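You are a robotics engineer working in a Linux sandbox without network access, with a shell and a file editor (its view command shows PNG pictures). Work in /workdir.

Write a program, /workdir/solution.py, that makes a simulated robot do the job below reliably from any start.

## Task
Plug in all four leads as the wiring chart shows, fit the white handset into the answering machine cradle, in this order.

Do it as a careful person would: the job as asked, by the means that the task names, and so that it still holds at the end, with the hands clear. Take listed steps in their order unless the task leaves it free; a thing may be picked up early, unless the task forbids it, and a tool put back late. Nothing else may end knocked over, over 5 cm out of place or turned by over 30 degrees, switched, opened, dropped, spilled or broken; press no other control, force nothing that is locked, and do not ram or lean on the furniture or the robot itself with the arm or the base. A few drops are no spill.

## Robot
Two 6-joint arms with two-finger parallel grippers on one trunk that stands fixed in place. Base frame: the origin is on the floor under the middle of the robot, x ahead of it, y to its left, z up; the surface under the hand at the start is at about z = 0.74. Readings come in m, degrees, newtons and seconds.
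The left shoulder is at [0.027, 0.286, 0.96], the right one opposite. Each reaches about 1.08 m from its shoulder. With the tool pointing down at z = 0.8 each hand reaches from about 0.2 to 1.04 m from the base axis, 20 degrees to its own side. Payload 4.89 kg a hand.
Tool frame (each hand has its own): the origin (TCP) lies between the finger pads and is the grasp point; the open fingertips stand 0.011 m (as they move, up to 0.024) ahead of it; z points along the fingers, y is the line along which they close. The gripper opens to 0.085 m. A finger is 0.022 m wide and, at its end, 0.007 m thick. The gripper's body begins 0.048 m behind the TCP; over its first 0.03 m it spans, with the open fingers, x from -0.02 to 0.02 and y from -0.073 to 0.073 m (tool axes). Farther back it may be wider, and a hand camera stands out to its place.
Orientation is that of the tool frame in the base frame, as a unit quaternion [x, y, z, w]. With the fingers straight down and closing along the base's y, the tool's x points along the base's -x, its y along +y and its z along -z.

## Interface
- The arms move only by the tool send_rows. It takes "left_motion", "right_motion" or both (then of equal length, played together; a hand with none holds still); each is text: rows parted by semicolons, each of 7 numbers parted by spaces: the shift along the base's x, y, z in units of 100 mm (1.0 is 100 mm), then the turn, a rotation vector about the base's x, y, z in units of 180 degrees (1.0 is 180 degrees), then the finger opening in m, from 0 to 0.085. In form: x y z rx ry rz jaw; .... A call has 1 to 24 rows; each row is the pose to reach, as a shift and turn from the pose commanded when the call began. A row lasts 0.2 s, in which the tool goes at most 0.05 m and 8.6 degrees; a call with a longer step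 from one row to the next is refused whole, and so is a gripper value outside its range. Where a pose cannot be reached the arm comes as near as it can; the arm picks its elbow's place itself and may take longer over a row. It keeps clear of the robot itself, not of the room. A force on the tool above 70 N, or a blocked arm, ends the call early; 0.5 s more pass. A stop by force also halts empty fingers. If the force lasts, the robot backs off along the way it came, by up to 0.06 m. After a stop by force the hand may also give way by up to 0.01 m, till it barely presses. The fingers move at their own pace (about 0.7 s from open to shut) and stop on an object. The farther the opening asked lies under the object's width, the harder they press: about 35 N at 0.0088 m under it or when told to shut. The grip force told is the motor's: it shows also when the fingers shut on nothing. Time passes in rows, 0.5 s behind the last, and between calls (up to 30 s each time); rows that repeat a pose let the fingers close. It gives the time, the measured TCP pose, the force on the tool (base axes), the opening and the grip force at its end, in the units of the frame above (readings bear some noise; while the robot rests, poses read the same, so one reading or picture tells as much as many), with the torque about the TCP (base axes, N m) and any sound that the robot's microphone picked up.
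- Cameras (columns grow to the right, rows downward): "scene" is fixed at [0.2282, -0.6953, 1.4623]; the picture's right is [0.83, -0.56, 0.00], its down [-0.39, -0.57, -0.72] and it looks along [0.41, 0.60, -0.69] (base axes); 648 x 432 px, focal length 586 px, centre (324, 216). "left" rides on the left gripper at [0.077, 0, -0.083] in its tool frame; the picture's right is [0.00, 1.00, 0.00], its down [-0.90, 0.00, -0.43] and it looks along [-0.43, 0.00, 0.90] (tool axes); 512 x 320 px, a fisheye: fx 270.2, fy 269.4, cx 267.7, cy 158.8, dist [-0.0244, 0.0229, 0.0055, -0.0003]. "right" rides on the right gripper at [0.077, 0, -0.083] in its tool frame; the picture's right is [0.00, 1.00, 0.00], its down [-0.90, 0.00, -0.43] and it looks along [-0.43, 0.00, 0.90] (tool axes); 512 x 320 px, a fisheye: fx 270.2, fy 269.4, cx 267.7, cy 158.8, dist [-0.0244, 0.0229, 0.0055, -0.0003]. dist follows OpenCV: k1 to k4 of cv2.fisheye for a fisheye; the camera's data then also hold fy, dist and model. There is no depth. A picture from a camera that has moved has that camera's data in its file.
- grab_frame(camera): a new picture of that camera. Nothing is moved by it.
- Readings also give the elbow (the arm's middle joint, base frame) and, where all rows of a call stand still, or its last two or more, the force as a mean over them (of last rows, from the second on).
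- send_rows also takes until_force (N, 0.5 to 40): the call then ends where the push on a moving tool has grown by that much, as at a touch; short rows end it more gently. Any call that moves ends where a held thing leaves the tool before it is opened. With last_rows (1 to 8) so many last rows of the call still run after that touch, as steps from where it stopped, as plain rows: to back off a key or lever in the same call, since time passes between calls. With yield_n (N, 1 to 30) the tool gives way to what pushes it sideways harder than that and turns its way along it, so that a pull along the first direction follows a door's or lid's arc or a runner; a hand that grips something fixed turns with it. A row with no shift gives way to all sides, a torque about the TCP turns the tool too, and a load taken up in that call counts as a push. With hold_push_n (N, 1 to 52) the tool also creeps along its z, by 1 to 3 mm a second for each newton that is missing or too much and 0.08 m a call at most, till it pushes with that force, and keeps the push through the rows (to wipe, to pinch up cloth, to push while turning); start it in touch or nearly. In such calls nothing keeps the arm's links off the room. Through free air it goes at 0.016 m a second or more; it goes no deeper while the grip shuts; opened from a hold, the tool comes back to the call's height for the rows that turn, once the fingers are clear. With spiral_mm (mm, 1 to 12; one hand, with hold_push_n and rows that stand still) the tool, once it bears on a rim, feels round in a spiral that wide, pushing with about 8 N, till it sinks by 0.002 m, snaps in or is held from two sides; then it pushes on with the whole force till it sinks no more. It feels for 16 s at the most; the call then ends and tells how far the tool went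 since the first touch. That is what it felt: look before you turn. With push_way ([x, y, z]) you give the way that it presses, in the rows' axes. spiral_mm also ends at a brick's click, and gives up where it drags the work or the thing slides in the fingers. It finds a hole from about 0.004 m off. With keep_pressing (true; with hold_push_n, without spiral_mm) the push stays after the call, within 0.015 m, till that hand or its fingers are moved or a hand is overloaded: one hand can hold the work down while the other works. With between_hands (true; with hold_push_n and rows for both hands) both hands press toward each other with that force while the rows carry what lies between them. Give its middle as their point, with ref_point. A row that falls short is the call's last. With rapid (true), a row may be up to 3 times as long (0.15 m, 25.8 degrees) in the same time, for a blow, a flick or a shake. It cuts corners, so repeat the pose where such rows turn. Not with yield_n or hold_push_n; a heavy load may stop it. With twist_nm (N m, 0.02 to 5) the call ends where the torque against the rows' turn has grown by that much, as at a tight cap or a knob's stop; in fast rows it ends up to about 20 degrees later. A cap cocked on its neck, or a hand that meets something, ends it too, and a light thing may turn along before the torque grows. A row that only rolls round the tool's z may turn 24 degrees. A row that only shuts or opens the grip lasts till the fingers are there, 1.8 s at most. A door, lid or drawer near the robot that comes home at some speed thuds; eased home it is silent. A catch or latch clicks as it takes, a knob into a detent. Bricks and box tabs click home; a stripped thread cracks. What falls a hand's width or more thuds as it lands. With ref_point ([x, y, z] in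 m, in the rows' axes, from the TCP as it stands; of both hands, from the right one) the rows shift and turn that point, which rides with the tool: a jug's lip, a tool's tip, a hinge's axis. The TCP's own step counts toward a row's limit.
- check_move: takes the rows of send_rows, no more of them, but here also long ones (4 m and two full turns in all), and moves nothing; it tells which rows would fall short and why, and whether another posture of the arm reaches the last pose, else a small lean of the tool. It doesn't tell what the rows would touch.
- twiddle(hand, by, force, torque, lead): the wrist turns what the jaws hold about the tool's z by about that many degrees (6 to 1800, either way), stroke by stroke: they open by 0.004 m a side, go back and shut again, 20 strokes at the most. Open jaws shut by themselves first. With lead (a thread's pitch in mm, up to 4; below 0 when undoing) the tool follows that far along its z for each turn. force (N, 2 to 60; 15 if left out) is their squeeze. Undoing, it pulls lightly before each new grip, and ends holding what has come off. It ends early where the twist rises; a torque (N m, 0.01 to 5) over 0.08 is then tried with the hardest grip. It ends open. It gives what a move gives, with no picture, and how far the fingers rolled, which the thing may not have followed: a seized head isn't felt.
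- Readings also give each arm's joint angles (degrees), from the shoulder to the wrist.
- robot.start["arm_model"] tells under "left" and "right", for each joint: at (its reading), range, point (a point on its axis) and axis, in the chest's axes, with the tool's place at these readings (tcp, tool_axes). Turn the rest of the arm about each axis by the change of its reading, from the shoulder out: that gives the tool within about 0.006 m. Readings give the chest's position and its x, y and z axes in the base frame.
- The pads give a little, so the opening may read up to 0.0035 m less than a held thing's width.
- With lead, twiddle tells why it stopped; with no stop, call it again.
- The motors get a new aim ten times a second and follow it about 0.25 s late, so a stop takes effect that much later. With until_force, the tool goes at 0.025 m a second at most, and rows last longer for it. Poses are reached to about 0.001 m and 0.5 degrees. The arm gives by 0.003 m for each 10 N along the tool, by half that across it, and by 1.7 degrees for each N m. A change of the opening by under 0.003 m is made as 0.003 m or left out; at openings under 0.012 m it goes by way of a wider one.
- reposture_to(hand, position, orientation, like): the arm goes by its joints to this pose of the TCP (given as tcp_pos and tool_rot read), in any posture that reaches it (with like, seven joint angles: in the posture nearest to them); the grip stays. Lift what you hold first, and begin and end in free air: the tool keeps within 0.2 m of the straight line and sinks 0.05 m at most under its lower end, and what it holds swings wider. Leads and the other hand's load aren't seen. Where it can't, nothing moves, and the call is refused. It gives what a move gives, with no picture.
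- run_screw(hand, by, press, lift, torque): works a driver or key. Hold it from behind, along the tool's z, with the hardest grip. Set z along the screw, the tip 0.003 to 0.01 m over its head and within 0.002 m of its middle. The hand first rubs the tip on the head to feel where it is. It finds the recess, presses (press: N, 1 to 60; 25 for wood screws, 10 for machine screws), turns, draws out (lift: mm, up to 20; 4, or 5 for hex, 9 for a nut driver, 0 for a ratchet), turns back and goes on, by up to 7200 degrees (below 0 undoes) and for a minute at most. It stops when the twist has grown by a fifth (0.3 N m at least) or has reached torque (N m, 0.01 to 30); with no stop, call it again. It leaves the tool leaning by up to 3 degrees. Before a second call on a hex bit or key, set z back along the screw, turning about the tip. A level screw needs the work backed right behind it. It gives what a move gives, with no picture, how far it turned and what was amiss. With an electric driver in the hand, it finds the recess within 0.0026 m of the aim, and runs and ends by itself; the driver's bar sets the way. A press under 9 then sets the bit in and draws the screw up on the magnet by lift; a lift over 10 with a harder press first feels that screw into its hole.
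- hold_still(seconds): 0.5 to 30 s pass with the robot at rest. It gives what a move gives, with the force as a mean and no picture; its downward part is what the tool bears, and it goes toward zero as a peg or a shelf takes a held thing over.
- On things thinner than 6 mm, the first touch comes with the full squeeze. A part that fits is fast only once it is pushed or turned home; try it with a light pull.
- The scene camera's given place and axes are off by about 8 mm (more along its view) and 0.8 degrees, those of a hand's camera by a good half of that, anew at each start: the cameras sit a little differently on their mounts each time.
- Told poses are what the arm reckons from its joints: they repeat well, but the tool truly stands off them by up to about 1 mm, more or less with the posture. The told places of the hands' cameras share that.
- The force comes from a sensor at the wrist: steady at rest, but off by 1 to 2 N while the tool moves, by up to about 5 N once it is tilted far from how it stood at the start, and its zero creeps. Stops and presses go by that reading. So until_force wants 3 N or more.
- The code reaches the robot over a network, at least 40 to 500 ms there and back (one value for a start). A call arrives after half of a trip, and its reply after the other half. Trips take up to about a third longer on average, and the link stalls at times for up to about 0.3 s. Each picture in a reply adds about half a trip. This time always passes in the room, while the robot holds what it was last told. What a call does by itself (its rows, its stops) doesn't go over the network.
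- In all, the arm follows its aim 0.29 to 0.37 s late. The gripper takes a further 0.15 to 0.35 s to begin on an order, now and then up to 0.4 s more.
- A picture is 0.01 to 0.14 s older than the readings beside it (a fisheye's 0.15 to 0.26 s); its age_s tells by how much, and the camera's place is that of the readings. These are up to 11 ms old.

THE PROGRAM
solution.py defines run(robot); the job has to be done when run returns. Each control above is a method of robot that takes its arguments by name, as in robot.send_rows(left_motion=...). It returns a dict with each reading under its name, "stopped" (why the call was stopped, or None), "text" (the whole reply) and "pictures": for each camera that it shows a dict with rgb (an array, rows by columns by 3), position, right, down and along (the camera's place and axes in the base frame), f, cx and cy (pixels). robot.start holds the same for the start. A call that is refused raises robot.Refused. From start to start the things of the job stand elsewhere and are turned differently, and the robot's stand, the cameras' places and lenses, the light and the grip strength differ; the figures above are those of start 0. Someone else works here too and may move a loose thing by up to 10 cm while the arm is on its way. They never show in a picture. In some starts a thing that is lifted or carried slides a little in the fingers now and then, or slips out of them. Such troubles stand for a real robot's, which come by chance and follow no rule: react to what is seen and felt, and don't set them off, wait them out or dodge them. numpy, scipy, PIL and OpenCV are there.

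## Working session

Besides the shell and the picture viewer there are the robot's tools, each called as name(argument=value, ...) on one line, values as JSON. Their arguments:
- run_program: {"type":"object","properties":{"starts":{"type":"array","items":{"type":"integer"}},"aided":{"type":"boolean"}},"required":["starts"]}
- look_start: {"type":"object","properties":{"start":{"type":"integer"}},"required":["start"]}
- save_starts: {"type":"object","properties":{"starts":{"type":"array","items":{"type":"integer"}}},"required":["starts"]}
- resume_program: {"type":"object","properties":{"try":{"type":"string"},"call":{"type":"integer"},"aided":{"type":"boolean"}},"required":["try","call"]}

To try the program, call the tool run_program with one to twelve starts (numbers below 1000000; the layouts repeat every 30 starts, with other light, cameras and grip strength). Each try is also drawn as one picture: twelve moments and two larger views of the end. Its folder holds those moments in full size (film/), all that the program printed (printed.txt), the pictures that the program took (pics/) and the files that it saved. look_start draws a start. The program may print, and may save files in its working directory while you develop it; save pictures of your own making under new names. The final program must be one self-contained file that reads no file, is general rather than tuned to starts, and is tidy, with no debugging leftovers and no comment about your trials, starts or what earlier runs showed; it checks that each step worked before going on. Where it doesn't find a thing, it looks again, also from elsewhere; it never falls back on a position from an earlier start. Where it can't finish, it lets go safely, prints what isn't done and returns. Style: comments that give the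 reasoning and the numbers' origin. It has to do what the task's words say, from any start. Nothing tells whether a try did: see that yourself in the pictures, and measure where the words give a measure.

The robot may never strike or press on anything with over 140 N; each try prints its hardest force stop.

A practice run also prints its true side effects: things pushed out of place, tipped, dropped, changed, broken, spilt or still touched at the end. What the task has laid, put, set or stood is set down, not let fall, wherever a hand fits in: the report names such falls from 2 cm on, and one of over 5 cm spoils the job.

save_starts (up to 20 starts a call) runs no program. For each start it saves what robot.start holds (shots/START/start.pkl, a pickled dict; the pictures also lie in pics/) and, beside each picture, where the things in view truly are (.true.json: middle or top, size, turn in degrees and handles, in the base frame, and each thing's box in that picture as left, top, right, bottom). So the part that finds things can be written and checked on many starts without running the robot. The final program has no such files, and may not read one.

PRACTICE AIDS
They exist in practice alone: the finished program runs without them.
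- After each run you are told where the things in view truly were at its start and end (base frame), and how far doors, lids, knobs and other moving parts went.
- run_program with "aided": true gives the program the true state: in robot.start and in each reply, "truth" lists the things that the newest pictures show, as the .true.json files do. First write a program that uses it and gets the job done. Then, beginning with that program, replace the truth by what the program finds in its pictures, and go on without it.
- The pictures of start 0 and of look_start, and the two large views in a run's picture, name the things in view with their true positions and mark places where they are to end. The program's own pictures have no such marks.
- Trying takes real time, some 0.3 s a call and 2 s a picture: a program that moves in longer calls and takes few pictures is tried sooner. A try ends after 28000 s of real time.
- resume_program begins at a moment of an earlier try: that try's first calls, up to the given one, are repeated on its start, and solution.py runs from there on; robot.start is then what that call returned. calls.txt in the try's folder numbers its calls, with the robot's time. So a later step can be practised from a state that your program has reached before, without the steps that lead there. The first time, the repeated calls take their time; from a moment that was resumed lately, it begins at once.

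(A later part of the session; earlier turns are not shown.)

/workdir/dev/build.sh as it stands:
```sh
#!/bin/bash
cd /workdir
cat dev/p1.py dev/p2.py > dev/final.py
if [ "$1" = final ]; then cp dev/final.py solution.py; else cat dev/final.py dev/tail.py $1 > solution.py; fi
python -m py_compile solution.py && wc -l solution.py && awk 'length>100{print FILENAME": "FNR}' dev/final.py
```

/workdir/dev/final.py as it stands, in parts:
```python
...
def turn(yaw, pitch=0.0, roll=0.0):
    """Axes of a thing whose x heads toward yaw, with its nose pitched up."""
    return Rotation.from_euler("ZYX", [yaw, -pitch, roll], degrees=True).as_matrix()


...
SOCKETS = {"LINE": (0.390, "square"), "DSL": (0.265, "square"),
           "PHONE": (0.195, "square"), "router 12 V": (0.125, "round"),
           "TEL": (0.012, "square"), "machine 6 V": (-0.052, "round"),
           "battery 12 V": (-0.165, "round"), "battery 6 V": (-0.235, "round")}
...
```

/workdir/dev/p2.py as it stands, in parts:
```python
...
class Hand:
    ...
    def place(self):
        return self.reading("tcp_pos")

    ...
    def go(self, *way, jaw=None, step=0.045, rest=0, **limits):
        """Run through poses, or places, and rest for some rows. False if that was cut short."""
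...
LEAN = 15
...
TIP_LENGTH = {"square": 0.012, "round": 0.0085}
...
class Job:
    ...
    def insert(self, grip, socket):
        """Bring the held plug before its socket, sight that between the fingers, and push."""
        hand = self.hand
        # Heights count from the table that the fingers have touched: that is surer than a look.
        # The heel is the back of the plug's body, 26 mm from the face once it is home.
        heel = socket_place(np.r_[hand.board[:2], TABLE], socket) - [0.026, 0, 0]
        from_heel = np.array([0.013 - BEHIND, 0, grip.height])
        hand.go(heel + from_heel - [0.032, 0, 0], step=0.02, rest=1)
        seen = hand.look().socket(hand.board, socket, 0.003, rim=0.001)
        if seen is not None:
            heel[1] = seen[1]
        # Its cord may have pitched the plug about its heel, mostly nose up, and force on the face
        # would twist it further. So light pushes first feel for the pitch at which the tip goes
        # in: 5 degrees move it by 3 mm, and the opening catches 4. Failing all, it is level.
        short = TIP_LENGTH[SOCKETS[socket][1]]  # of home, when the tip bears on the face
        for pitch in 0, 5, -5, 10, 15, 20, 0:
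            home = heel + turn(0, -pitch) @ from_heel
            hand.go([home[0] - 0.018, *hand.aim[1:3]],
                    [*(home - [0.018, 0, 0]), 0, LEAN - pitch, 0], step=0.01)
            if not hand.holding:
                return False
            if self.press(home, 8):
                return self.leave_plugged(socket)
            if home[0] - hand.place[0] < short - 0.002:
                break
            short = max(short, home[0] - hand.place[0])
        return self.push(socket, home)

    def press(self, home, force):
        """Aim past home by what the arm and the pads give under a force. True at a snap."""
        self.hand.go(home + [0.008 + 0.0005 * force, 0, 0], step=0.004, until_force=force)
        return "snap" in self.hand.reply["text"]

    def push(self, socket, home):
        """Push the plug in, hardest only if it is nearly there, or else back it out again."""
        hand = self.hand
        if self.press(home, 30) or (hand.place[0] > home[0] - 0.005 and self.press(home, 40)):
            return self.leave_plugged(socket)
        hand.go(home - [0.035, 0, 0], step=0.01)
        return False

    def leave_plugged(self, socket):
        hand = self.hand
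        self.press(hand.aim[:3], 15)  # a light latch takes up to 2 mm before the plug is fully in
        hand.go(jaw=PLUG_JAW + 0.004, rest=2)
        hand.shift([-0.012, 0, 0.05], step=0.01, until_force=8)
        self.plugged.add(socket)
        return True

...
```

run_program(starts=[248,250,251,252,253,254,255,256,257,258,259,260], aided=true)

```text
start 248: the program ran to its end; ended at 608 s after 297 calls; force stops 0; side effects: none; picture: runs/026_start248/film.png
truly, at the start (base frame, m): grey lead middle [0.545, 0.242, 0.743]; grey plug middle [0.655, 0.251, 0.746], turned -104.0 degrees; grey plug middle [0.638, 0.181, 0.746], turned -104.0 degrees; green lead middle [0.551, -0.06, 0.743]; green plug middle [0.651, -0.014, 0.746], turned -84.0 degrees; green plug middle [0.659, -0.085, 0.746], turned -84.0 degrees; black lead middle [0.595, 0.11, 0.743]; black plug middle [0.698, 0.147, 0.746], turned -89.0 degrees; black plug middle [0.698, 0.075, 0.746], turned -89.0 degrees; black lead middle [0.575, -0.253, 0.743]; black plug middle [0.684, -0.255, 0.746], turned -111.0 degrees; black plug middle [0.659, -0.322, 0.746], turned -111.0 degrees; white handset middle [0.598, -0.418, 0.814], turned -11.0 degrees; answering machine cradle top [0.8, -0.121, 0.824], turned -90.0 degrees
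truly, at the end (base frame, m): grey lead middle [0.65, 0.206, 0.765]; grey plug middle [0.748, 0.269, 0.788], turned -90.0 degrees; grey plug middle [0.748, 0.144, 0.788], turned -90.0 degrees; green lead middle [0.656, -0.018, 0.765]; green plug middle [0.748, 0.074, 0.788], turned -90.0 degrees; green plug middle [0.748, -0.109, 0.788], turned -90.0 degrees; black lead middle [0.685, -0.14, 0.78]; black plug middle [0.747, 0.004, 0.788], turned -90.0 degrees; black plug middle [0.746, -0.286, 0.788], turned -91.0 degrees; black lead middle [0.656, -0.264, 0.765]; black plug middle [0.747, -0.173, 0.788], turned -90.0 degrees; black plug middle [0.746, -0.356, 0.788], turned -90.0 degrees; white handset middle [0.801, -0.121, 0.898], turned -89.0 degrees; answering machine cradle top [0.8, -0.121, 0.824], turned -90.0 degrees
All leads and the handset are in.
real 701 cpu 22 sim 608.0 pics 77 {'grasp_plug': 9, 'insert': 8, 'lay_plug': 1, 'park': 1, 'cradle': 1} []

start 250: the program ran to its end; ended at 626 s after 278 calls; force stops 0; side effects: none; picture: runs/026_start250/film.png
truly, at the start (base frame, m): grey lead middle [0.525, 0.344, 0.743]; grey plug middle [0.625, 0.392, 0.746], turned -83.0 degrees; grey plug middle [0.633, 0.32, 0.746], turned -83.0 degrees; green lead middle [0.549, 0.024, 0.743]; green plug middle [0.653, 0.059, 0.746], turned -91.0 degrees; green plug middle [0.652, -0.013, 0.746], turned -91.0 degrees; black lead middle [0.595, 0.146, 0.743]; black plug middle [0.671, 0.224, 0.746], turned -64.0 degrees; black plug middle [0.703, 0.159, 0.746], turned -64.0 degrees; black lead middle [0.589, -0.078, 0.743]; black plug middle [0.698, -0.078, 0.746], turned -110.0 degrees; black plug middle [0.674, -0.146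, 0.746], turned -110.0 degrees; white handset middle [0.676, -0.262, 0.814], turned 63.0 degrees; answering machine cradle top [0.8, 0.02, 0.824], turned -90.0 degrees
truly, at the end (base frame, m): grey lead middle [0.65, 0.347, 0.766]; grey plug middle [0.749, 0.41, 0.788], turned -90.0 degrees; grey plug middle [0.748, 0.285, 0.788], turned -90.0 degrees; green lead middle [0.657, 0.123, 0.765]; green plug middle [0.748, 0.215, 0.788], turned -90.0 degrees; green plug middle [0.748, 0.032, 0.788], turned -90.0 degrees; black lead middle [0.685, 0.001, 0.779]; black plug middle [0.747, 0.145, 0.788], turned -90.0 degrees; black plug middle [0.747, -0.144, 0.788], turned -91.0 degrees; black lead middle [0.656, -0.123, 0.764]; black plug middle [0.747, -0.032, 0.787], turned -90.0 degrees; black plug middle [0.746, -0.215, 0.787], turned -90.0 degrees; white handset middle [0.8, 0.019, 0.898], turned -90.0 degrees; answering machine cradle top [0.8, 0.02, 0.824], turned -90.0 degrees
All leads and the handset are in.
real 683 cpu 19 sim 625.7 pics 68 {'grasp_plug': 9, 'insert': 8, 'lay_plug': 1, 'park': 1, 'cradle': 1} []

start 251: the program ran to its end; ended at 556 s after 277 calls; force stops 0; side effects: none; picture: runs/026_start251/film.png
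truly, at the start (base frame, m): grey lead middle [0.512, 0.519, 0.743]; grey plug middle [0.622, 0.511, 0.746], turned -113.0 degrees; grey plug middle [0.594, 0.445, 0.746], turned -113.0 degrees; green lead middle [0.515, 0.152, 0.743]; green plug middle [0.624, 0.173, 0.746], turned -98.0 degrees; green plug middle [0.613, 0.102, 0.746], turned -98.0 degrees; black lead middle [0.591, 0.317, 0.743]; black plug middle [0.689, 0.364, 0.746], turned -84.0 degrees; black plug middle [0.697, 0.293, 0.746], turned -84.0 degrees; black lead middle [0.559, -0.086, 0.743]; black plug middle [0.663, -0.054, 0.746], turned -92.0 degrees; black plug middle [0.66, -0.126, 0.746], turned -92.0 degrees; white handset middle [0.682, -0.238, 0.814], turned -142.0 degrees; answering machine cradle top [0.8, 0.091, 0.824], turned -90.0 degrees
truly, at the end (base frame, m): grey lead middle [0.65, 0.418, 0.765]; grey plug middle [0.748, 0.481, 0.788], turned -90.0 degrees; grey plug middle [0.748, 0.356, 0.788], turned -90.0 degrees; green lead middle [0.656, 0.194, 0.765]; green plug middle [0.748, 0.286, 0.788], turned -90.0 degrees; green plug middle [0.748, 0.103, 0.788], turned -90.0 degrees; black lead middle [0.685, 0.072, 0.78]; black plug middle [0.747, 0.216, 0.788], turned -90.0 degrees; black plug middle [0.747, -0.074, 0.788], turned -91.0 degrees; black lead middle [0.656, -0.052, 0.765]; black plug middle [0.747, 0.039, 0.788], turned -90.0 degrees; black plug middle [0.747, -0.144, 0.788], turned -90.0 degrees; white handset middle [0.801, 0.09, 0.898], turned -90.0 degrees; answering machine cradle top [0.8, 0.091, 0.824], turned -90.0 degrees
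All leads and the handset are in.
real 656 cpu 19 sim 556.5 pics 68 {'grasp_plug': 9, 'insert': 8, 'lay_plug': 1, 'park': 1, 'cradle': 1} []

start 252: the program ran to its end; ended at 662 s after 279 calls; force stops 0; side effects: none; picture: runs/026_start252/film.png
truly, at the start (base frame, m): grey lead middle [0.475, 0.332, 0.743]; grey plug middle [0.539, 0.422, 0.746], turned -54.0 degrees; grey plug middle [0.581, 0.363, 0.746], turned -54.0 degrees; green lead middle [0.445, 0.087, 0.743]; green plug middle [0.556, 0.078, 0.746], turned -113.0 degrees; green plug middle [0.525, 0.013, 0.746], turned -114.0 degrees; black lead middle [0.438, 0.188, 0.743]; black plug middle [0.532, 0.248, 0.746], turned -71.0 degrees; black plug middle [0.542, 0.177, 0.746], turned -76.0 degrees; black lead middle [0.358, -0.103, 0.741]; black plug middle [0.465, -0.084, 0.746], turned -100.0 degrees; black plug middle [0.454, -0.155, 0.746], turned -100.0 degrees; white handset middle [0.512, -0.355, 0.814], turned 71.0 degrees; answering machine cradle top [0.694, -0.015, 0.824], turned -90.0 degrees
truly, at the end (base frame, m): grey lead middle [0.544, 0.312, 0.766]; grey plug middle [0.642, 0.375, 0.788], turned -90.0 degrees; grey plug middle [0.642, 0.25, 0.788], turned -90.0 degrees; green lead middle [0.55, 0.088, 0.765]; green plug middle [0.642, 0.18, 0.788], turned -89.0 degrees; green plug middle [0.642, -0.003, 0.788], turned -90.0 degrees; black lead middle [0.579, -0.034, 0.78]; black plug middle [0.641, 0.11, 0.788], turned -91.0 degrees; black plug middle [0.64, -0.18, 0.788], turned -91.0 degrees; black lead middle [0.55, -0.158, 0.765]; black plug middle [0.64, -0.067, 0.787], turned -91.0 degrees; black plug middle [0.641, -0.25, 0.788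], turned -90.0 degrees; white handset middle [0.694, -0.016, 0.898], turned -90.0 degrees; answering machine cradle top [0.694, -0.015, 0.824], turned -90.0 degrees
All leads and the handset are in.
real 732 cpu 19 sim 662.1 pics 68 {'grasp_plug': 9, 'insert': 8, 'lay_plug': 1, 'park': 1, 'cradle': 1} []

start 253: the program ran to its end; ended at 600 s after 279 calls; force stops 0; side effects: none; picture: runs/026_start253/film.png
truly, at the start (base frame, m): grey lead middle [0.514, 0.242, 0.743]; grey plug middle [0.608, 0.3, 0.746], turned -77.0 degrees; grey plug middle [0.623, 0.23, 0.746], turned -77.0 degrees; green lead middle [0.556, -0.07, 0.743]; green plug middle [0.636, 0.006, 0.746], turned -65.0 degrees; green plug middle [0.666, -0.06, 0.746], turned -65.0 degrees; black lead middle [0.572, 0.098, 0.743]; black plug middle [0.676, 0.131, 0.746], turned -92.0 degrees; black plug middle [0.674, 0.059, 0.746], turned -92.0 degrees; black lead middle [0.597, -0.248, 0.743]; black plug middle [0.672, -0.17, 0.746], turned -63.0 degrees; black plug middle [0.705, -0.234, 0.746], turned -63.0 degrees; white handset middle [0.698, -0.369, 0.814], turned -160.0 degrees; answering machine cradle top [0.8, -0.05, 0.824], turned -90.0 degrees
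truly, at the end (base frame, m): grey lead middle [0.65, 0.277, 0.765]; grey plug middle [0.748, 0.339, 0.788], turned -90.0 degrees; grey plug middle [0.748, 0.214, 0.787], turned -90.0 degrees; green lead middle [0.656, 0.052, 0.765]; green plug middle [0.748, 0.144, 0.788], turned -90.0 degrees; green plug middle [0.748, -0.039, 0.788], turned -90.0 degrees; black lead middle [0.685, -0.07, 0.78]; black plug middle [0.747, 0.075, 0.788], turned -90.0 degrees; black plug middle [0.746, -0.215, 0.788], turned -91.0 degrees; black lead middle [0.656, -0.194, 0.764]; black plug middle [0.747, -0.103, 0.788], turned -90.0 degrees; black plug middle [0.746, -0.286, 0.787], turned -89.0 degrees; white handset middle [0.8, -0.051, 0.898], turned -90.0 degrees; answering machine cradle top [0.8, -0.05, 0.824], turned -90.0 degrees
All leads and the handset are in.
real 674 cpu 19 sim 599.8 pics 68 {'grasp_plug': 9, 'insert': 8, 'lay_plug': 1, 'park': 1, 'cradle': 1} []

start 254: the program ran to its end; ended at 558 s after 279 calls; force stops 0; side effects: none; picture: runs/026_start254/film.png
truly, at the start (base frame, m): grey lead middle [0.584, 0.425, 0.743]; grey plug middle [0.694, 0.44, 0.746], turned -101.0 degrees; grey plug middle [0.68, 0.369, 0.746], turned -101.0 degrees; green lead middle [0.52, 0.098, 0.743]; green plug middle [0.623, 0.138, 0.746], turned -88.0 degrees; green plug middle [0.626, 0.066, 0.746], turned -88.0 degrees; black lead middle [0.547, 0.23, 0.743]; black plug middle [0.644, 0.28, 0.746], turned -82.0 degrees; black plug middle [0.654, 0.209, 0.746], turned -82.0 degrees; black lead middle [0.558, -0.069, 0.743]; black plug middle [0.666, -0.053, 0.746], turned -101.0 degrees; black plug middle [0.652, -0.124, 0.746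], turned -101.0 degrees; white handset middle [0.624, -0.262, 0.814], turned -51.0 degrees; answering machine cradle top [0.8, 0.02, 0.824], turned -90.0 degrees
truly, at the end (base frame, m): grey lead middle [0.65, 0.348, 0.765]; grey plug middle [0.748, 0.41, 0.788], turned -90.0 degrees; grey plug middle [0.748, 0.285, 0.788], turned -90.0 degrees; green lead middle [0.656, 0.123, 0.765]; green plug middle [0.748, 0.215, 0.788], turned -90.0 degrees; green plug middle [0.748, 0.032, 0.788], turned -90.0 degrees; black lead middle [0.685, 0.001, 0.78]; black plug middle [0.747, 0.145, 0.788], turned -90.0 degrees; black plug middle [0.747, -0.144, 0.788], turned -91.0 degrees; black lead middle [0.656, -0.123, 0.764]; black plug middle [0.747, -0.032, 0.788], turned -90.0 degrees; black plug middle [0.747, -0.215, 0.788], turned -90.0 degrees; white handset middle [0.8, 0.02, 0.898], turned -90.0 degrees; answering machine cradle top [0.8, 0.02, 0.824], turned -90.0 degrees
All leads and the handset are in.
real 643 cpu 19 sim 557.7 pics 68 {'grasp_plug': 9, 'insert': 8, 'lay_plug': 1, 'park': 1, 'cradle': 1} []

start 255: the program ran to its end; ended at 559 s after 280 calls; force stops 0; side effects: none; picture: runs/026_start255/film.png
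truly, at the start (base frame, m): grey lead middle [0.531, 0.521, 0.743]; grey plug middle [0.639, 0.502, 0.746], turned -119.0 degrees; grey plug middle [0.604, 0.439, 0.746], turned -119.0 degrees; green lead middle [0.533, 0.137, 0.743]; green plug middle [0.641, 0.157, 0.746], turned -98.0 degrees; green plug middle [0.631, 0.086, 0.746], turned -98.0 degrees; black lead middle [0.563, 0.222, 0.743]; black plug middle [0.652, 0.284, 0.746], turned -74.0 degrees; black plug middle [0.671, 0.215, 0.746], turned -74.0 degrees; black lead middle [0.536, -0.068, 0.743]; black plug middle [0.597, 0.022, 0.746], turned -54.0 degrees; black plug middle [0.64, -0.036, 0.746], turned -54.0 degrees; white handset middle [0.68, -0.318, 0.814], turned -84.0 degrees; answering machine cradle top [0.8, 0.091, 0.824], turned -90.0 degrees
truly, at the end (base frame, m): grey lead middle [0.65, 0.418, 0.766]; grey plug middle [0.749, 0.481, 0.788], turned -90.0 degrees; grey plug middle [0.749, 0.356, 0.788], turned -90.0 degrees; green lead middle [0.657, 0.194, 0.765]; green plug middle [0.748, 0.286, 0.788], turned -90.0 degrees; green plug middle [0.748, 0.103, 0.788], turned -90.0 degrees; black lead middle [0.685, 0.071, 0.78]; black plug middle [0.747, 0.216, 0.788], turned -90.0 degrees; black plug middle [0.747, -0.074, 0.788], turned -91.0 degrees; black lead middle [0.656, -0.052, 0.764]; black plug middle [0.747, 0.039, 0.788], turned -90.0 degrees; black plug middle [0.747, -0.144, 0.788], turned -90.0 degrees; white handset middle [0.801, 0.09, 0.898], turned -90.0 degrees; answering machine cradle top [0.8, 0.091, 0.824], turned -90.0 degrees
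All leads and the handset are in.
real 668 cpu 20 sim 558.6 pics 70 {'grasp_plug': 9, 'insert': 8, 'lay_plug': 1, 'park': 1, 'cradle': 1} []

start 256: the program ran to its end; ended at 611 s after 285 calls; force stops 0; side effects: none; picture: runs/026_start256/film.png
truly, at the start (base frame, m): grey lead middle [0.66, 0.303, 0.743]; grey plug middle [0.746, 0.373, 0.746], turned -70.0 degrees; grey plug middle [0.771, 0.305, 0.746], turned -70.0 degrees; green lead middle [0.633, -0.095, 0.743]; green plug middle [0.722, -0.03, 0.746], turned -73.0 degrees; green plug middle [0.743, -0.099, 0.746], turned -73.0 degrees; black lead middle [0.62, 0.119, 0.743]; black plug middle [0.728, 0.133, 0.746], turned -102.0 degrees; black plug middle [0.714, 0.063, 0.746], turned -102.0 degrees; black lead middle [0.546, -0.208, 0.742]; black plug middle [0.636, -0.148, 0.746], turned -76.0 degrees; black plug middle [0.654, -0.217, 0.746], turned -76.0 degrees; white handset middle [0.639, -0.342, 0.814], turned 62.0 degrees; answering machine cradle top [0.871, -0.051, 0.824], turned -90.0 degrees
truly, at the end (base frame, m): grey lead middle [0.72, 0.277, 0.766]; grey plug middle [0.819, 0.34, 0.788], turned -90.0 degrees; grey plug middle [0.819, 0.215, 0.788], turned -90.0 degrees; green lead middle [0.727, 0.053, 0.765]; green plug middle [0.819, 0.144, 0.788], turned -90.0 degrees; green plug middle [0.819, -0.039, 0.788], turned -90.0 degrees; black lead middle [0.756, -0.07, 0.78]; black plug middle [0.817, 0.075, 0.788], turned -90.0 degrees; black plug middle [0.817, -0.215, 0.787], turned -92.0 degrees; black lead middle [0.727, -0.194, 0.765]; black plug middle [0.817, -0.103, 0.788], turned -90.0 degrees; black plug middle [0.817, -0.285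, 0.788], turned -90.0 degrees; white handset middle [0.871, -0.051, 0.898], turned -90.0 degrees; answering machine cradle top [0.871, -0.051, 0.824], turned -90.0 degrees
All leads and the handset are in.
real 714 cpu 19 sim 610.6 pics 68 {'grasp_plug': 9, 'insert': 8, 'lay_plug': 1, 'park': 1, 'cradle': 1} []

start 257: the program ran to its end; ended at 603 s after 314 calls; force stops 0; side effects: none; picture: runs/026_start257/film.png
truly, at the start (base frame, m): grey lead middle [0.514, 0.269, 0.743]; grey plug middle [0.606, 0.33, 0.746], turned -76.0 degrees; grey plug middle [0.624, 0.26, 0.746], turned -76.0 degrees; green lead middle [0.549, -0.011, 0.743]; green plug middle [0.651, 0.029, 0.746], turned -88.0 degrees; green plug middle [0.654, -0.043, 0.746], turned -88.0 degrees; black lead middle [0.591, 0.136, 0.743]; black plug middle [0.69, 0.181, 0.746], turned -85.0 degrees; black plug middle [0.697, 0.109, 0.746], turned -85.0 degrees; black lead middle [0.537, -0.153, 0.743]; black plug middle [0.646, -0.158, 0.746], turned -112.0 degrees; black plug middle [0.619, -0.224, 0.746], turned -112.0 degrees; white handset middle [0.596, -0.379, 0.814], turned -33.0 degrees; answering machine cradle top [0.8, -0.05, 0.824], turned -90.0 degrees
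truly, at the end (base frame, m): grey lead middle [0.65, 0.277, 0.766]; grey plug middle [0.748, 0.339, 0.788], turned -90.0 degrees; grey plug middle [0.748, 0.214, 0.788], turned -90.0 degrees; green lead middle [0.656, 0.052, 0.765]; green plug middle [0.748, 0.144, 0.788], turned -90.0 degrees; green plug middle [0.748, -0.039, 0.788], turned -90.0 degrees; black lead middle [0.685, -0.07, 0.779]; black plug middle [0.747, 0.074, 0.788], turned -89.0 degrees; black plug middle [0.746, -0.215, 0.788], turned -91.0 degrees; black lead middle [0.656, -0.194, 0.764]; black plug middle [0.747, -0.103, 0.788], turned -90.0 degrees; black plug middle [0.746, -0.285, 0.788], turned -90.0 degrees; white handset middle [0.8, -0.05, 0.898], turned -90.0 degrees; answering machine cradle top [0.8, -0.05, 0.824], turned -90.0 degrees
All leads and the handset are in.
real 734 cpu 21 sim 603.3 pics 72 {'grasp_plug': 10, 'insert': 9, 'lay_plug': 2, 'park': 1, 'cradle': 1} []

start 258: the program ran to its end; ended at 592 s after 276 calls; force stops 0; side effects: none; picture: runs/026_start258/film.png
truly, at the start (base frame, m): grey lead middle [0.532, 0.28, 0.743]; grey plug middle [0.641, 0.271, 0.746], turned -114.0 degrees; grey plug middle [0.612, 0.205, 0.746], turned -114.0 degrees; green lead middle [0.557, -0.09, 0.743]; green plug middle [0.664, -0.064, 0.746], turned -96.0 degrees; green plug middle [0.657, -0.136, 0.746], turned -96.0 degrees; black lead middle [0.526, 0.044, 0.743]; black plug middle [0.617, 0.104, 0.746], turned -76.0 degrees; black plug middle [0.634, 0.034, 0.746], turned -76.0 degrees; black lead middle [0.509, -0.25, 0.743]; black plug middle [0.61, -0.208, 0.746], turned -87.0 degrees; black plug middle [0.614, -0.28, 0.746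], turned -87.0 degrees; white handset middle [0.598, -0.432, 0.814], turned 134.0 degrees; answering machine cradle top [0.8, -0.121, 0.824], turned -90.0 degrees
truly, at the end (base frame, m): grey lead middle [0.65, 0.206, 0.766]; grey plug middle [0.749, 0.269, 0.788], turned -90.0 degrees; grey plug middle [0.748, 0.144, 0.788], turned -90.0 degrees; green lead middle [0.656, -0.018, 0.765]; green plug middle [0.748, 0.074, 0.788], turned -90.0 degrees; green plug middle [0.748, -0.109, 0.788], turned -90.0 degrees; black lead middle [0.685, -0.14, 0.78]; black plug middle [0.747, 0.004, 0.787], turned -91.0 degrees; black plug middle [0.747, -0.286, 0.788], turned -91.0 degrees; black lead middle [0.656, -0.264, 0.764]; black plug middle [0.746, -0.173, 0.787], turned -90.0 degrees; black plug middle [0.746, -0.356, 0.787], turned -91.0 degrees; white handset middle [0.801, -0.121, 0.898], turned -90.0 degrees; answering machine cradle top [0.8, -0.121, 0.824], turned -90.0 degrees
All leads and the handset are in.
real 668 cpu 19 sim 591.4 pics 68 {'grasp_plug': 9, 'insert': 8, 'lay_plug': 1, 'park': 1, 'cradle': 1} []

start 259: the program ran to its end; ended at 647 s after 291 calls; force stops 0; side effects: none; picture: runs/026_start259/film.png
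truly, at the start (base frame, m): grey lead middle [0.455, 0.272, 0.74]; grey plug middle [0.562, 0.245, 0.746], turned -123.0 degrees; grey plug middle [0.522, 0.185, 0.746], turned -123.0 degrees; green lead middle [0.553, -0.177, 0.743]; green plug middle [0.625, -0.102, 0.746], turned -56.0 degrees; green plug middle [0.666, -0.161, 0.746], turned -56.0 degrees; black lead middle [0.546, 0.055, 0.743]; black plug middle [0.654, 0.042, 0.746], turned -116.0 degrees; black plug middle [0.622, -0.023, 0.746], turned -116.0 degrees; black lead middle [0.525, -0.267, 0.743]; black plug middle [0.606, -0.194, 0.746], turned -67.0 degrees; black plug middle [0.634, -0.26, 0.746], turned -67.0 degrees; white handset middle [0.781, -0.492, 0.814], turned 161.0 degrees; answering machine cradle top [0.8, -0.121, 0.824], turned -90.0 degrees
truly, at the end (base frame, m): grey lead middle [0.65, 0.206, 0.766]; grey plug middle [0.748, 0.269, 0.788], turned -90.0 degrees; grey plug middle [0.748, 0.144, 0.788], turned -90.0 degrees; green lead middle [0.657, -0.01, 0.765]; green plug middle [0.748, 0.074, 0.788], turned -90.0 degrees; green plug middle [0.748, -0.109, 0.788], turned -90.0 degrees; black lead middle [0.686, -0.141, 0.78]; black plug middle [0.747, 0.004, 0.787], turned -90.0 degrees; black plug middle [0.747, -0.286, 0.788], turned -91.0 degrees; black lead middle [0.656, -0.265, 0.765]; black plug middle [0.747, -0.173, 0.788], turned -90.0 degrees; black plug middle [0.747, -0.356, 0.788], turned -90.0 degrees; white handset middle [0.8, -0.121, 0.898], turned -89.0 degrees; answering machine cradle top [0.8, -0.121, 0.824], turned -90.0 degrees
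All leads and the handset are in.
real 756 cpu 19 sim 646.8 pics 69 {'grasp_plug': 9, 'insert': 8, 'lay_plug': 1, 'park': 1, 'cradle': 1} []

start 260: the program ran to its end; ended at 540 s after 280 calls; force stops 0; side effects: none; picture: runs/026_start260/film.png
truly, at the start (base frame, m): grey lead middle [0.486, 0.274, 0.742]; grey plug middle [0.58, 0.339, 0.746], turned -67.0 degrees; grey plug middle [0.591, 0.271, 0.746], turned -73.0 degrees; green lead middle [0.545, 0.042, 0.743]; green plug middle [0.655, 0.036, 0.746], turned -112.0 degrees; green plug middle [0.628, -0.03, 0.746], turned -112.0 degrees; black lead middle [0.537, 0.16, 0.743]; black plug middle [0.646, 0.145, 0.746], turned -115.0 degrees; black plug middle [0.611, 0.083, 0.746], turned -117.0 degrees; black lead middle [0.528, -0.194, 0.743]; black plug middle [0.628, -0.152, 0.746], turned -87.0 degrees; black plug middle [0.632, -0.224, 0.746], turned -87.0 degrees; white handset middle [0.706, -0.401, 0.814], turned 70.0 degrees; answering machine cradle top [0.8, -0.05, 0.824], turned -90.0 degrees
truly, at the end (base frame, m): grey lead middle [0.65, 0.276, 0.766]; grey plug middle [0.749, 0.34, 0.788], turned -90.0 degrees; grey plug middle [0.748, 0.214, 0.788], turned -90.0 degrees; green lead middle [0.656, 0.053, 0.765]; green plug middle [0.748, 0.144, 0.788], turned -90.0 degrees; green plug middle [0.748, -0.038, 0.788], turned -90.0 degrees; black lead middle [0.685, -0.07, 0.779]; black plug middle [0.747, 0.074, 0.788], turned -90.0 degrees; black plug middle [0.746, -0.215, 0.788], turned -91.0 degrees; black lead middle [0.656, -0.194, 0.764]; black plug middle [0.746, -0.102, 0.787], turned -90.0 degrees; black plug middle [0.746, -0.285,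 0.788], turned -90.0 degrees; white handset middle [0.8, -0.051, 0.898], turned -90.0 degrees; answering machine cradle top [0.8, -0.05, 0.824], turned -90.0 degrees
All leads and the handset are in.
real 637 cpu 20 sim 539.9 pics 69 {'grasp_plug': 9, 'insert': 8, 'lay_plug': 1, 'park': 1, 'cradle': 1} []
```

```bash
cd /workdir; cat > dev/probes.py <<'E'
import sys,glob,re,collections
C=collections.Counter()
for f in sorted(glob.glob(f'/workdir/runs/{sys.argv[1]}*/trace.txt')):
    t=open(f).read()
    for m in re.finditer(r'>> insert (.*?)\n(.*?)<< insert (\w+)',t,re.S):
        L=m.group(2).split('\n'); n=sum(' insert [' in l for l in L); p=sum(' push [' in l for l in L)
        C[(n-1)//2,p,m.group(3)]+=1
        if n>3 or m.group(3)!='True':
            print(f.split('/')[-2],m.group(1),(n-1)//2,m.group(3))
            if len(sys.argv)>2:
                k=0
                for l in L:
                    if ' T ' in l: print('   ',l.strip()[:90])
                    elif 'stopped' in l or 'snap' in l: print('   ',re.sub(r"c\d+ t\S+ |\['.*?(snap)|\['.*",r'\1',l.strip())[:100])
print(sorted(C.items()))
E
python dev/probes.py 026 v; python dev/probes.py 025
```

```text
026_start256 [Grip(tw0,h0.0203,True),machine 6 V] 3 True
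    T bla(-0.044,-0.052,0.788,0,90)
    r insert [-0.0276 -0.0512  0.8086] 0 15 F [3.3, 1.3, -0.8] gap 0.0128 
    r insert [-0.0296 -0.0516  0.8074] 0 10 F [-1.6, 0.9, -0.3] gap 0.0128 
    r insert [-0.0287 -0.0512  0.807 ] 0 20 F [5.0, 3.7, -3.0] gap 0.0128 
    r push [-0.0178 -0.0512  0.808 ] -0 18 F [-2.0, 0.8, 1.0] gap 0.0125 snap', 'stopped in row 8 (right
    r leave_plugged [-0.0177 -0.0511  0.808 ] -0 18 F [-0.2, 1.7, -1.5] gap 0.0125 
026_start256 [Grip(tw0,h0.0208,True),router 12 V] 3 True
    T bla(-0.046,0.126,0.788,0,90) bla(-0.015,-0.164,0.787,-1,92)
    l insert [-0.0259  0.1263  0.8088] 0 15 F [3.3, -2.1, -2.1] gap 0.0125 
    l insert [-0.0282  0.1271  0.8088] -0 10 F [-0.9, -1.0, -0.9] gap 0.0125 
    l insert [-0.0274  0.1264  0.8074] -0 20 F [4.0, -2.1, -2.4] gap 0.0125 
    l push [-0.0177  0.1261  0.808 ] 0 20 F [7.5, -1.5, -1.4] gap 0.0125 snap', 'stopped in row 7 (left 
    l leave_plugged [-0.0176  0.1261  0.8081] -0 19 F [-1.2, 0.6, -1.8] gap 0.0125 
026_start257 [Grip(tw0,h0.0210,True),battery 6 V] 6 False
    T bla(-0.109,-0.109,0.746,31,90) bla(-0.045,-0.235,0.788,0,90)
    r insert [-0.0267 -0.2352  0.809 ] -0 15 F [2.2, 0.3, -1.4] gap 0.0126 
    r insert [-0.0284 -0.2345  0.8077] 0 10 F [-1.0, 0.0, 0.0] gap 0.0126 
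    r insert [-0.0318 -0.235   0.8089] -0 20 F [0.0, 0.2, -3.1] gap 0.0126 
    r insert [-0.0257 -0.2349  0.8084] 0 5 F [-0.9, 0.2, -0.5] gap 0.0126 
    r insert [-0.0235 -0.2349  0.8062] 0 0 F [-1.3, -0.1, -0.8] gap 0.0126 
    r insert [-0.0203 -0.2351  0.8056] -0 -5 F [-0.5, -0.8, -0.3] gap 0.0126 
    r push [-0.0197 -0.2348  0.8068] -0 -5 F [-3.1, -0.6, 1.3] gap 0.0126 
026_start259 [Grip(tw0,h0.0212,True),DSL] 7 True
    T gre(-0.149,0.395,0.746,50,90) gre(-0.044,0.265,0.788,0,90)
    l insert [-0.032   0.2659  0.809 ] 0 15 F [-0.3, -0.3, 0.1] gap 0.0147 
    l insert [-0.0318  0.2661  0.8083] 0 10 F [-1.9, 0.2, -0.1] gap 0.0147 
    l insert [-0.0355  0.2662  0.81  ] 0 20 F [-1.8, 0.5, -0.2] gap 0.0147 
    l insert [-0.0299  0.2658  0.8071] 0 4 F [-0.7, -0.4, -0.3] gap 0.0147 
    l insert [-0.0273  0.266   0.8069] -0 -1 F [-0.9, 0.2, -0.3] gap 0.0147 
    l insert [-0.0249  0.2661  0.8058] 0 -5 F [-1.8, 0.2, -0.7] gap 0.0147 
    l insert [-0.0281  0.2659  0.809 ] -0 15 F [3.2, -0.1, -0.2] gap 0.0147 
    l push [-0.0205  0.2657  0.8091] -0 14 F [-2.9, -1.2, -0.4] gap 0.0147 snap', 'stopped in row 7 (lef
    l leave_plugged [-0.0205  0.2656  0.8091] -0 14 F [-0.8, -0.2, -0.6] gap 0.0147 
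[((1, 0, 'True'), 6), ((1, 1, 'True'), 87), ((3, 1, 'True'), 2), ((6, 2, 'False'), 1), ((7, 1, 'True'), 1)]
[((1, 0, 'True'), 4), ((1, 1, 'True'), 60)]
```

```bash
cd /workdir; python - <<'E'
s=open('dev/p2.py').read()
old=s[s.index("        # Its cord may have pitched the plug about its heel"):s.index("    def press(self, home, force):")]
new='''
        def line_up(pitch):
            """Stand clear before the socket, for a plug pitched so. Gives the TCP's place home."""
            home = heel + turn(0, -pitch) @ from_heel
            hand.go([home[0] - 0.018, *hand.aim[1:3]],
                    [*(home - [0.018, 0, 0]), 0, LEAN - pitch, 0], step=0.01)
            return home

        # Its cord may have pitched the plug about its heel, mostly nose up, and force on the face
        # would twist it further. So light pushes first feel for the pitch at which the tip goes
        # 2 mm past the face. 5 degrees move the tip by 3 mm, and the opening catches 4.
        short = {}  # of home, at each pitch
        for pitch in 0, 5, -5, 10, 15:
            home = line_up(pitch)
            if not hand.holding:
                return False
            if self.press(home, 8):
                return self.leave_plugged(socket)
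            short[pitch] = home[0] - hand.place[0]
            best = min(short, key=short.get)
            if short[best] < max(TIP_LENGTH[SOCKETS[socket][1]], *short.values()) - 0.002:
                return self.push(socket, home if best == pitch else line_up(best))
        return self.push(socket, line_up(0))  # a tight socket may just need more than 8 N

'''
s=s.replace(old,new)
open('dev/p2.py','w').write(s)
E
dev/build.sh
```

```text
1219 solution.py
```

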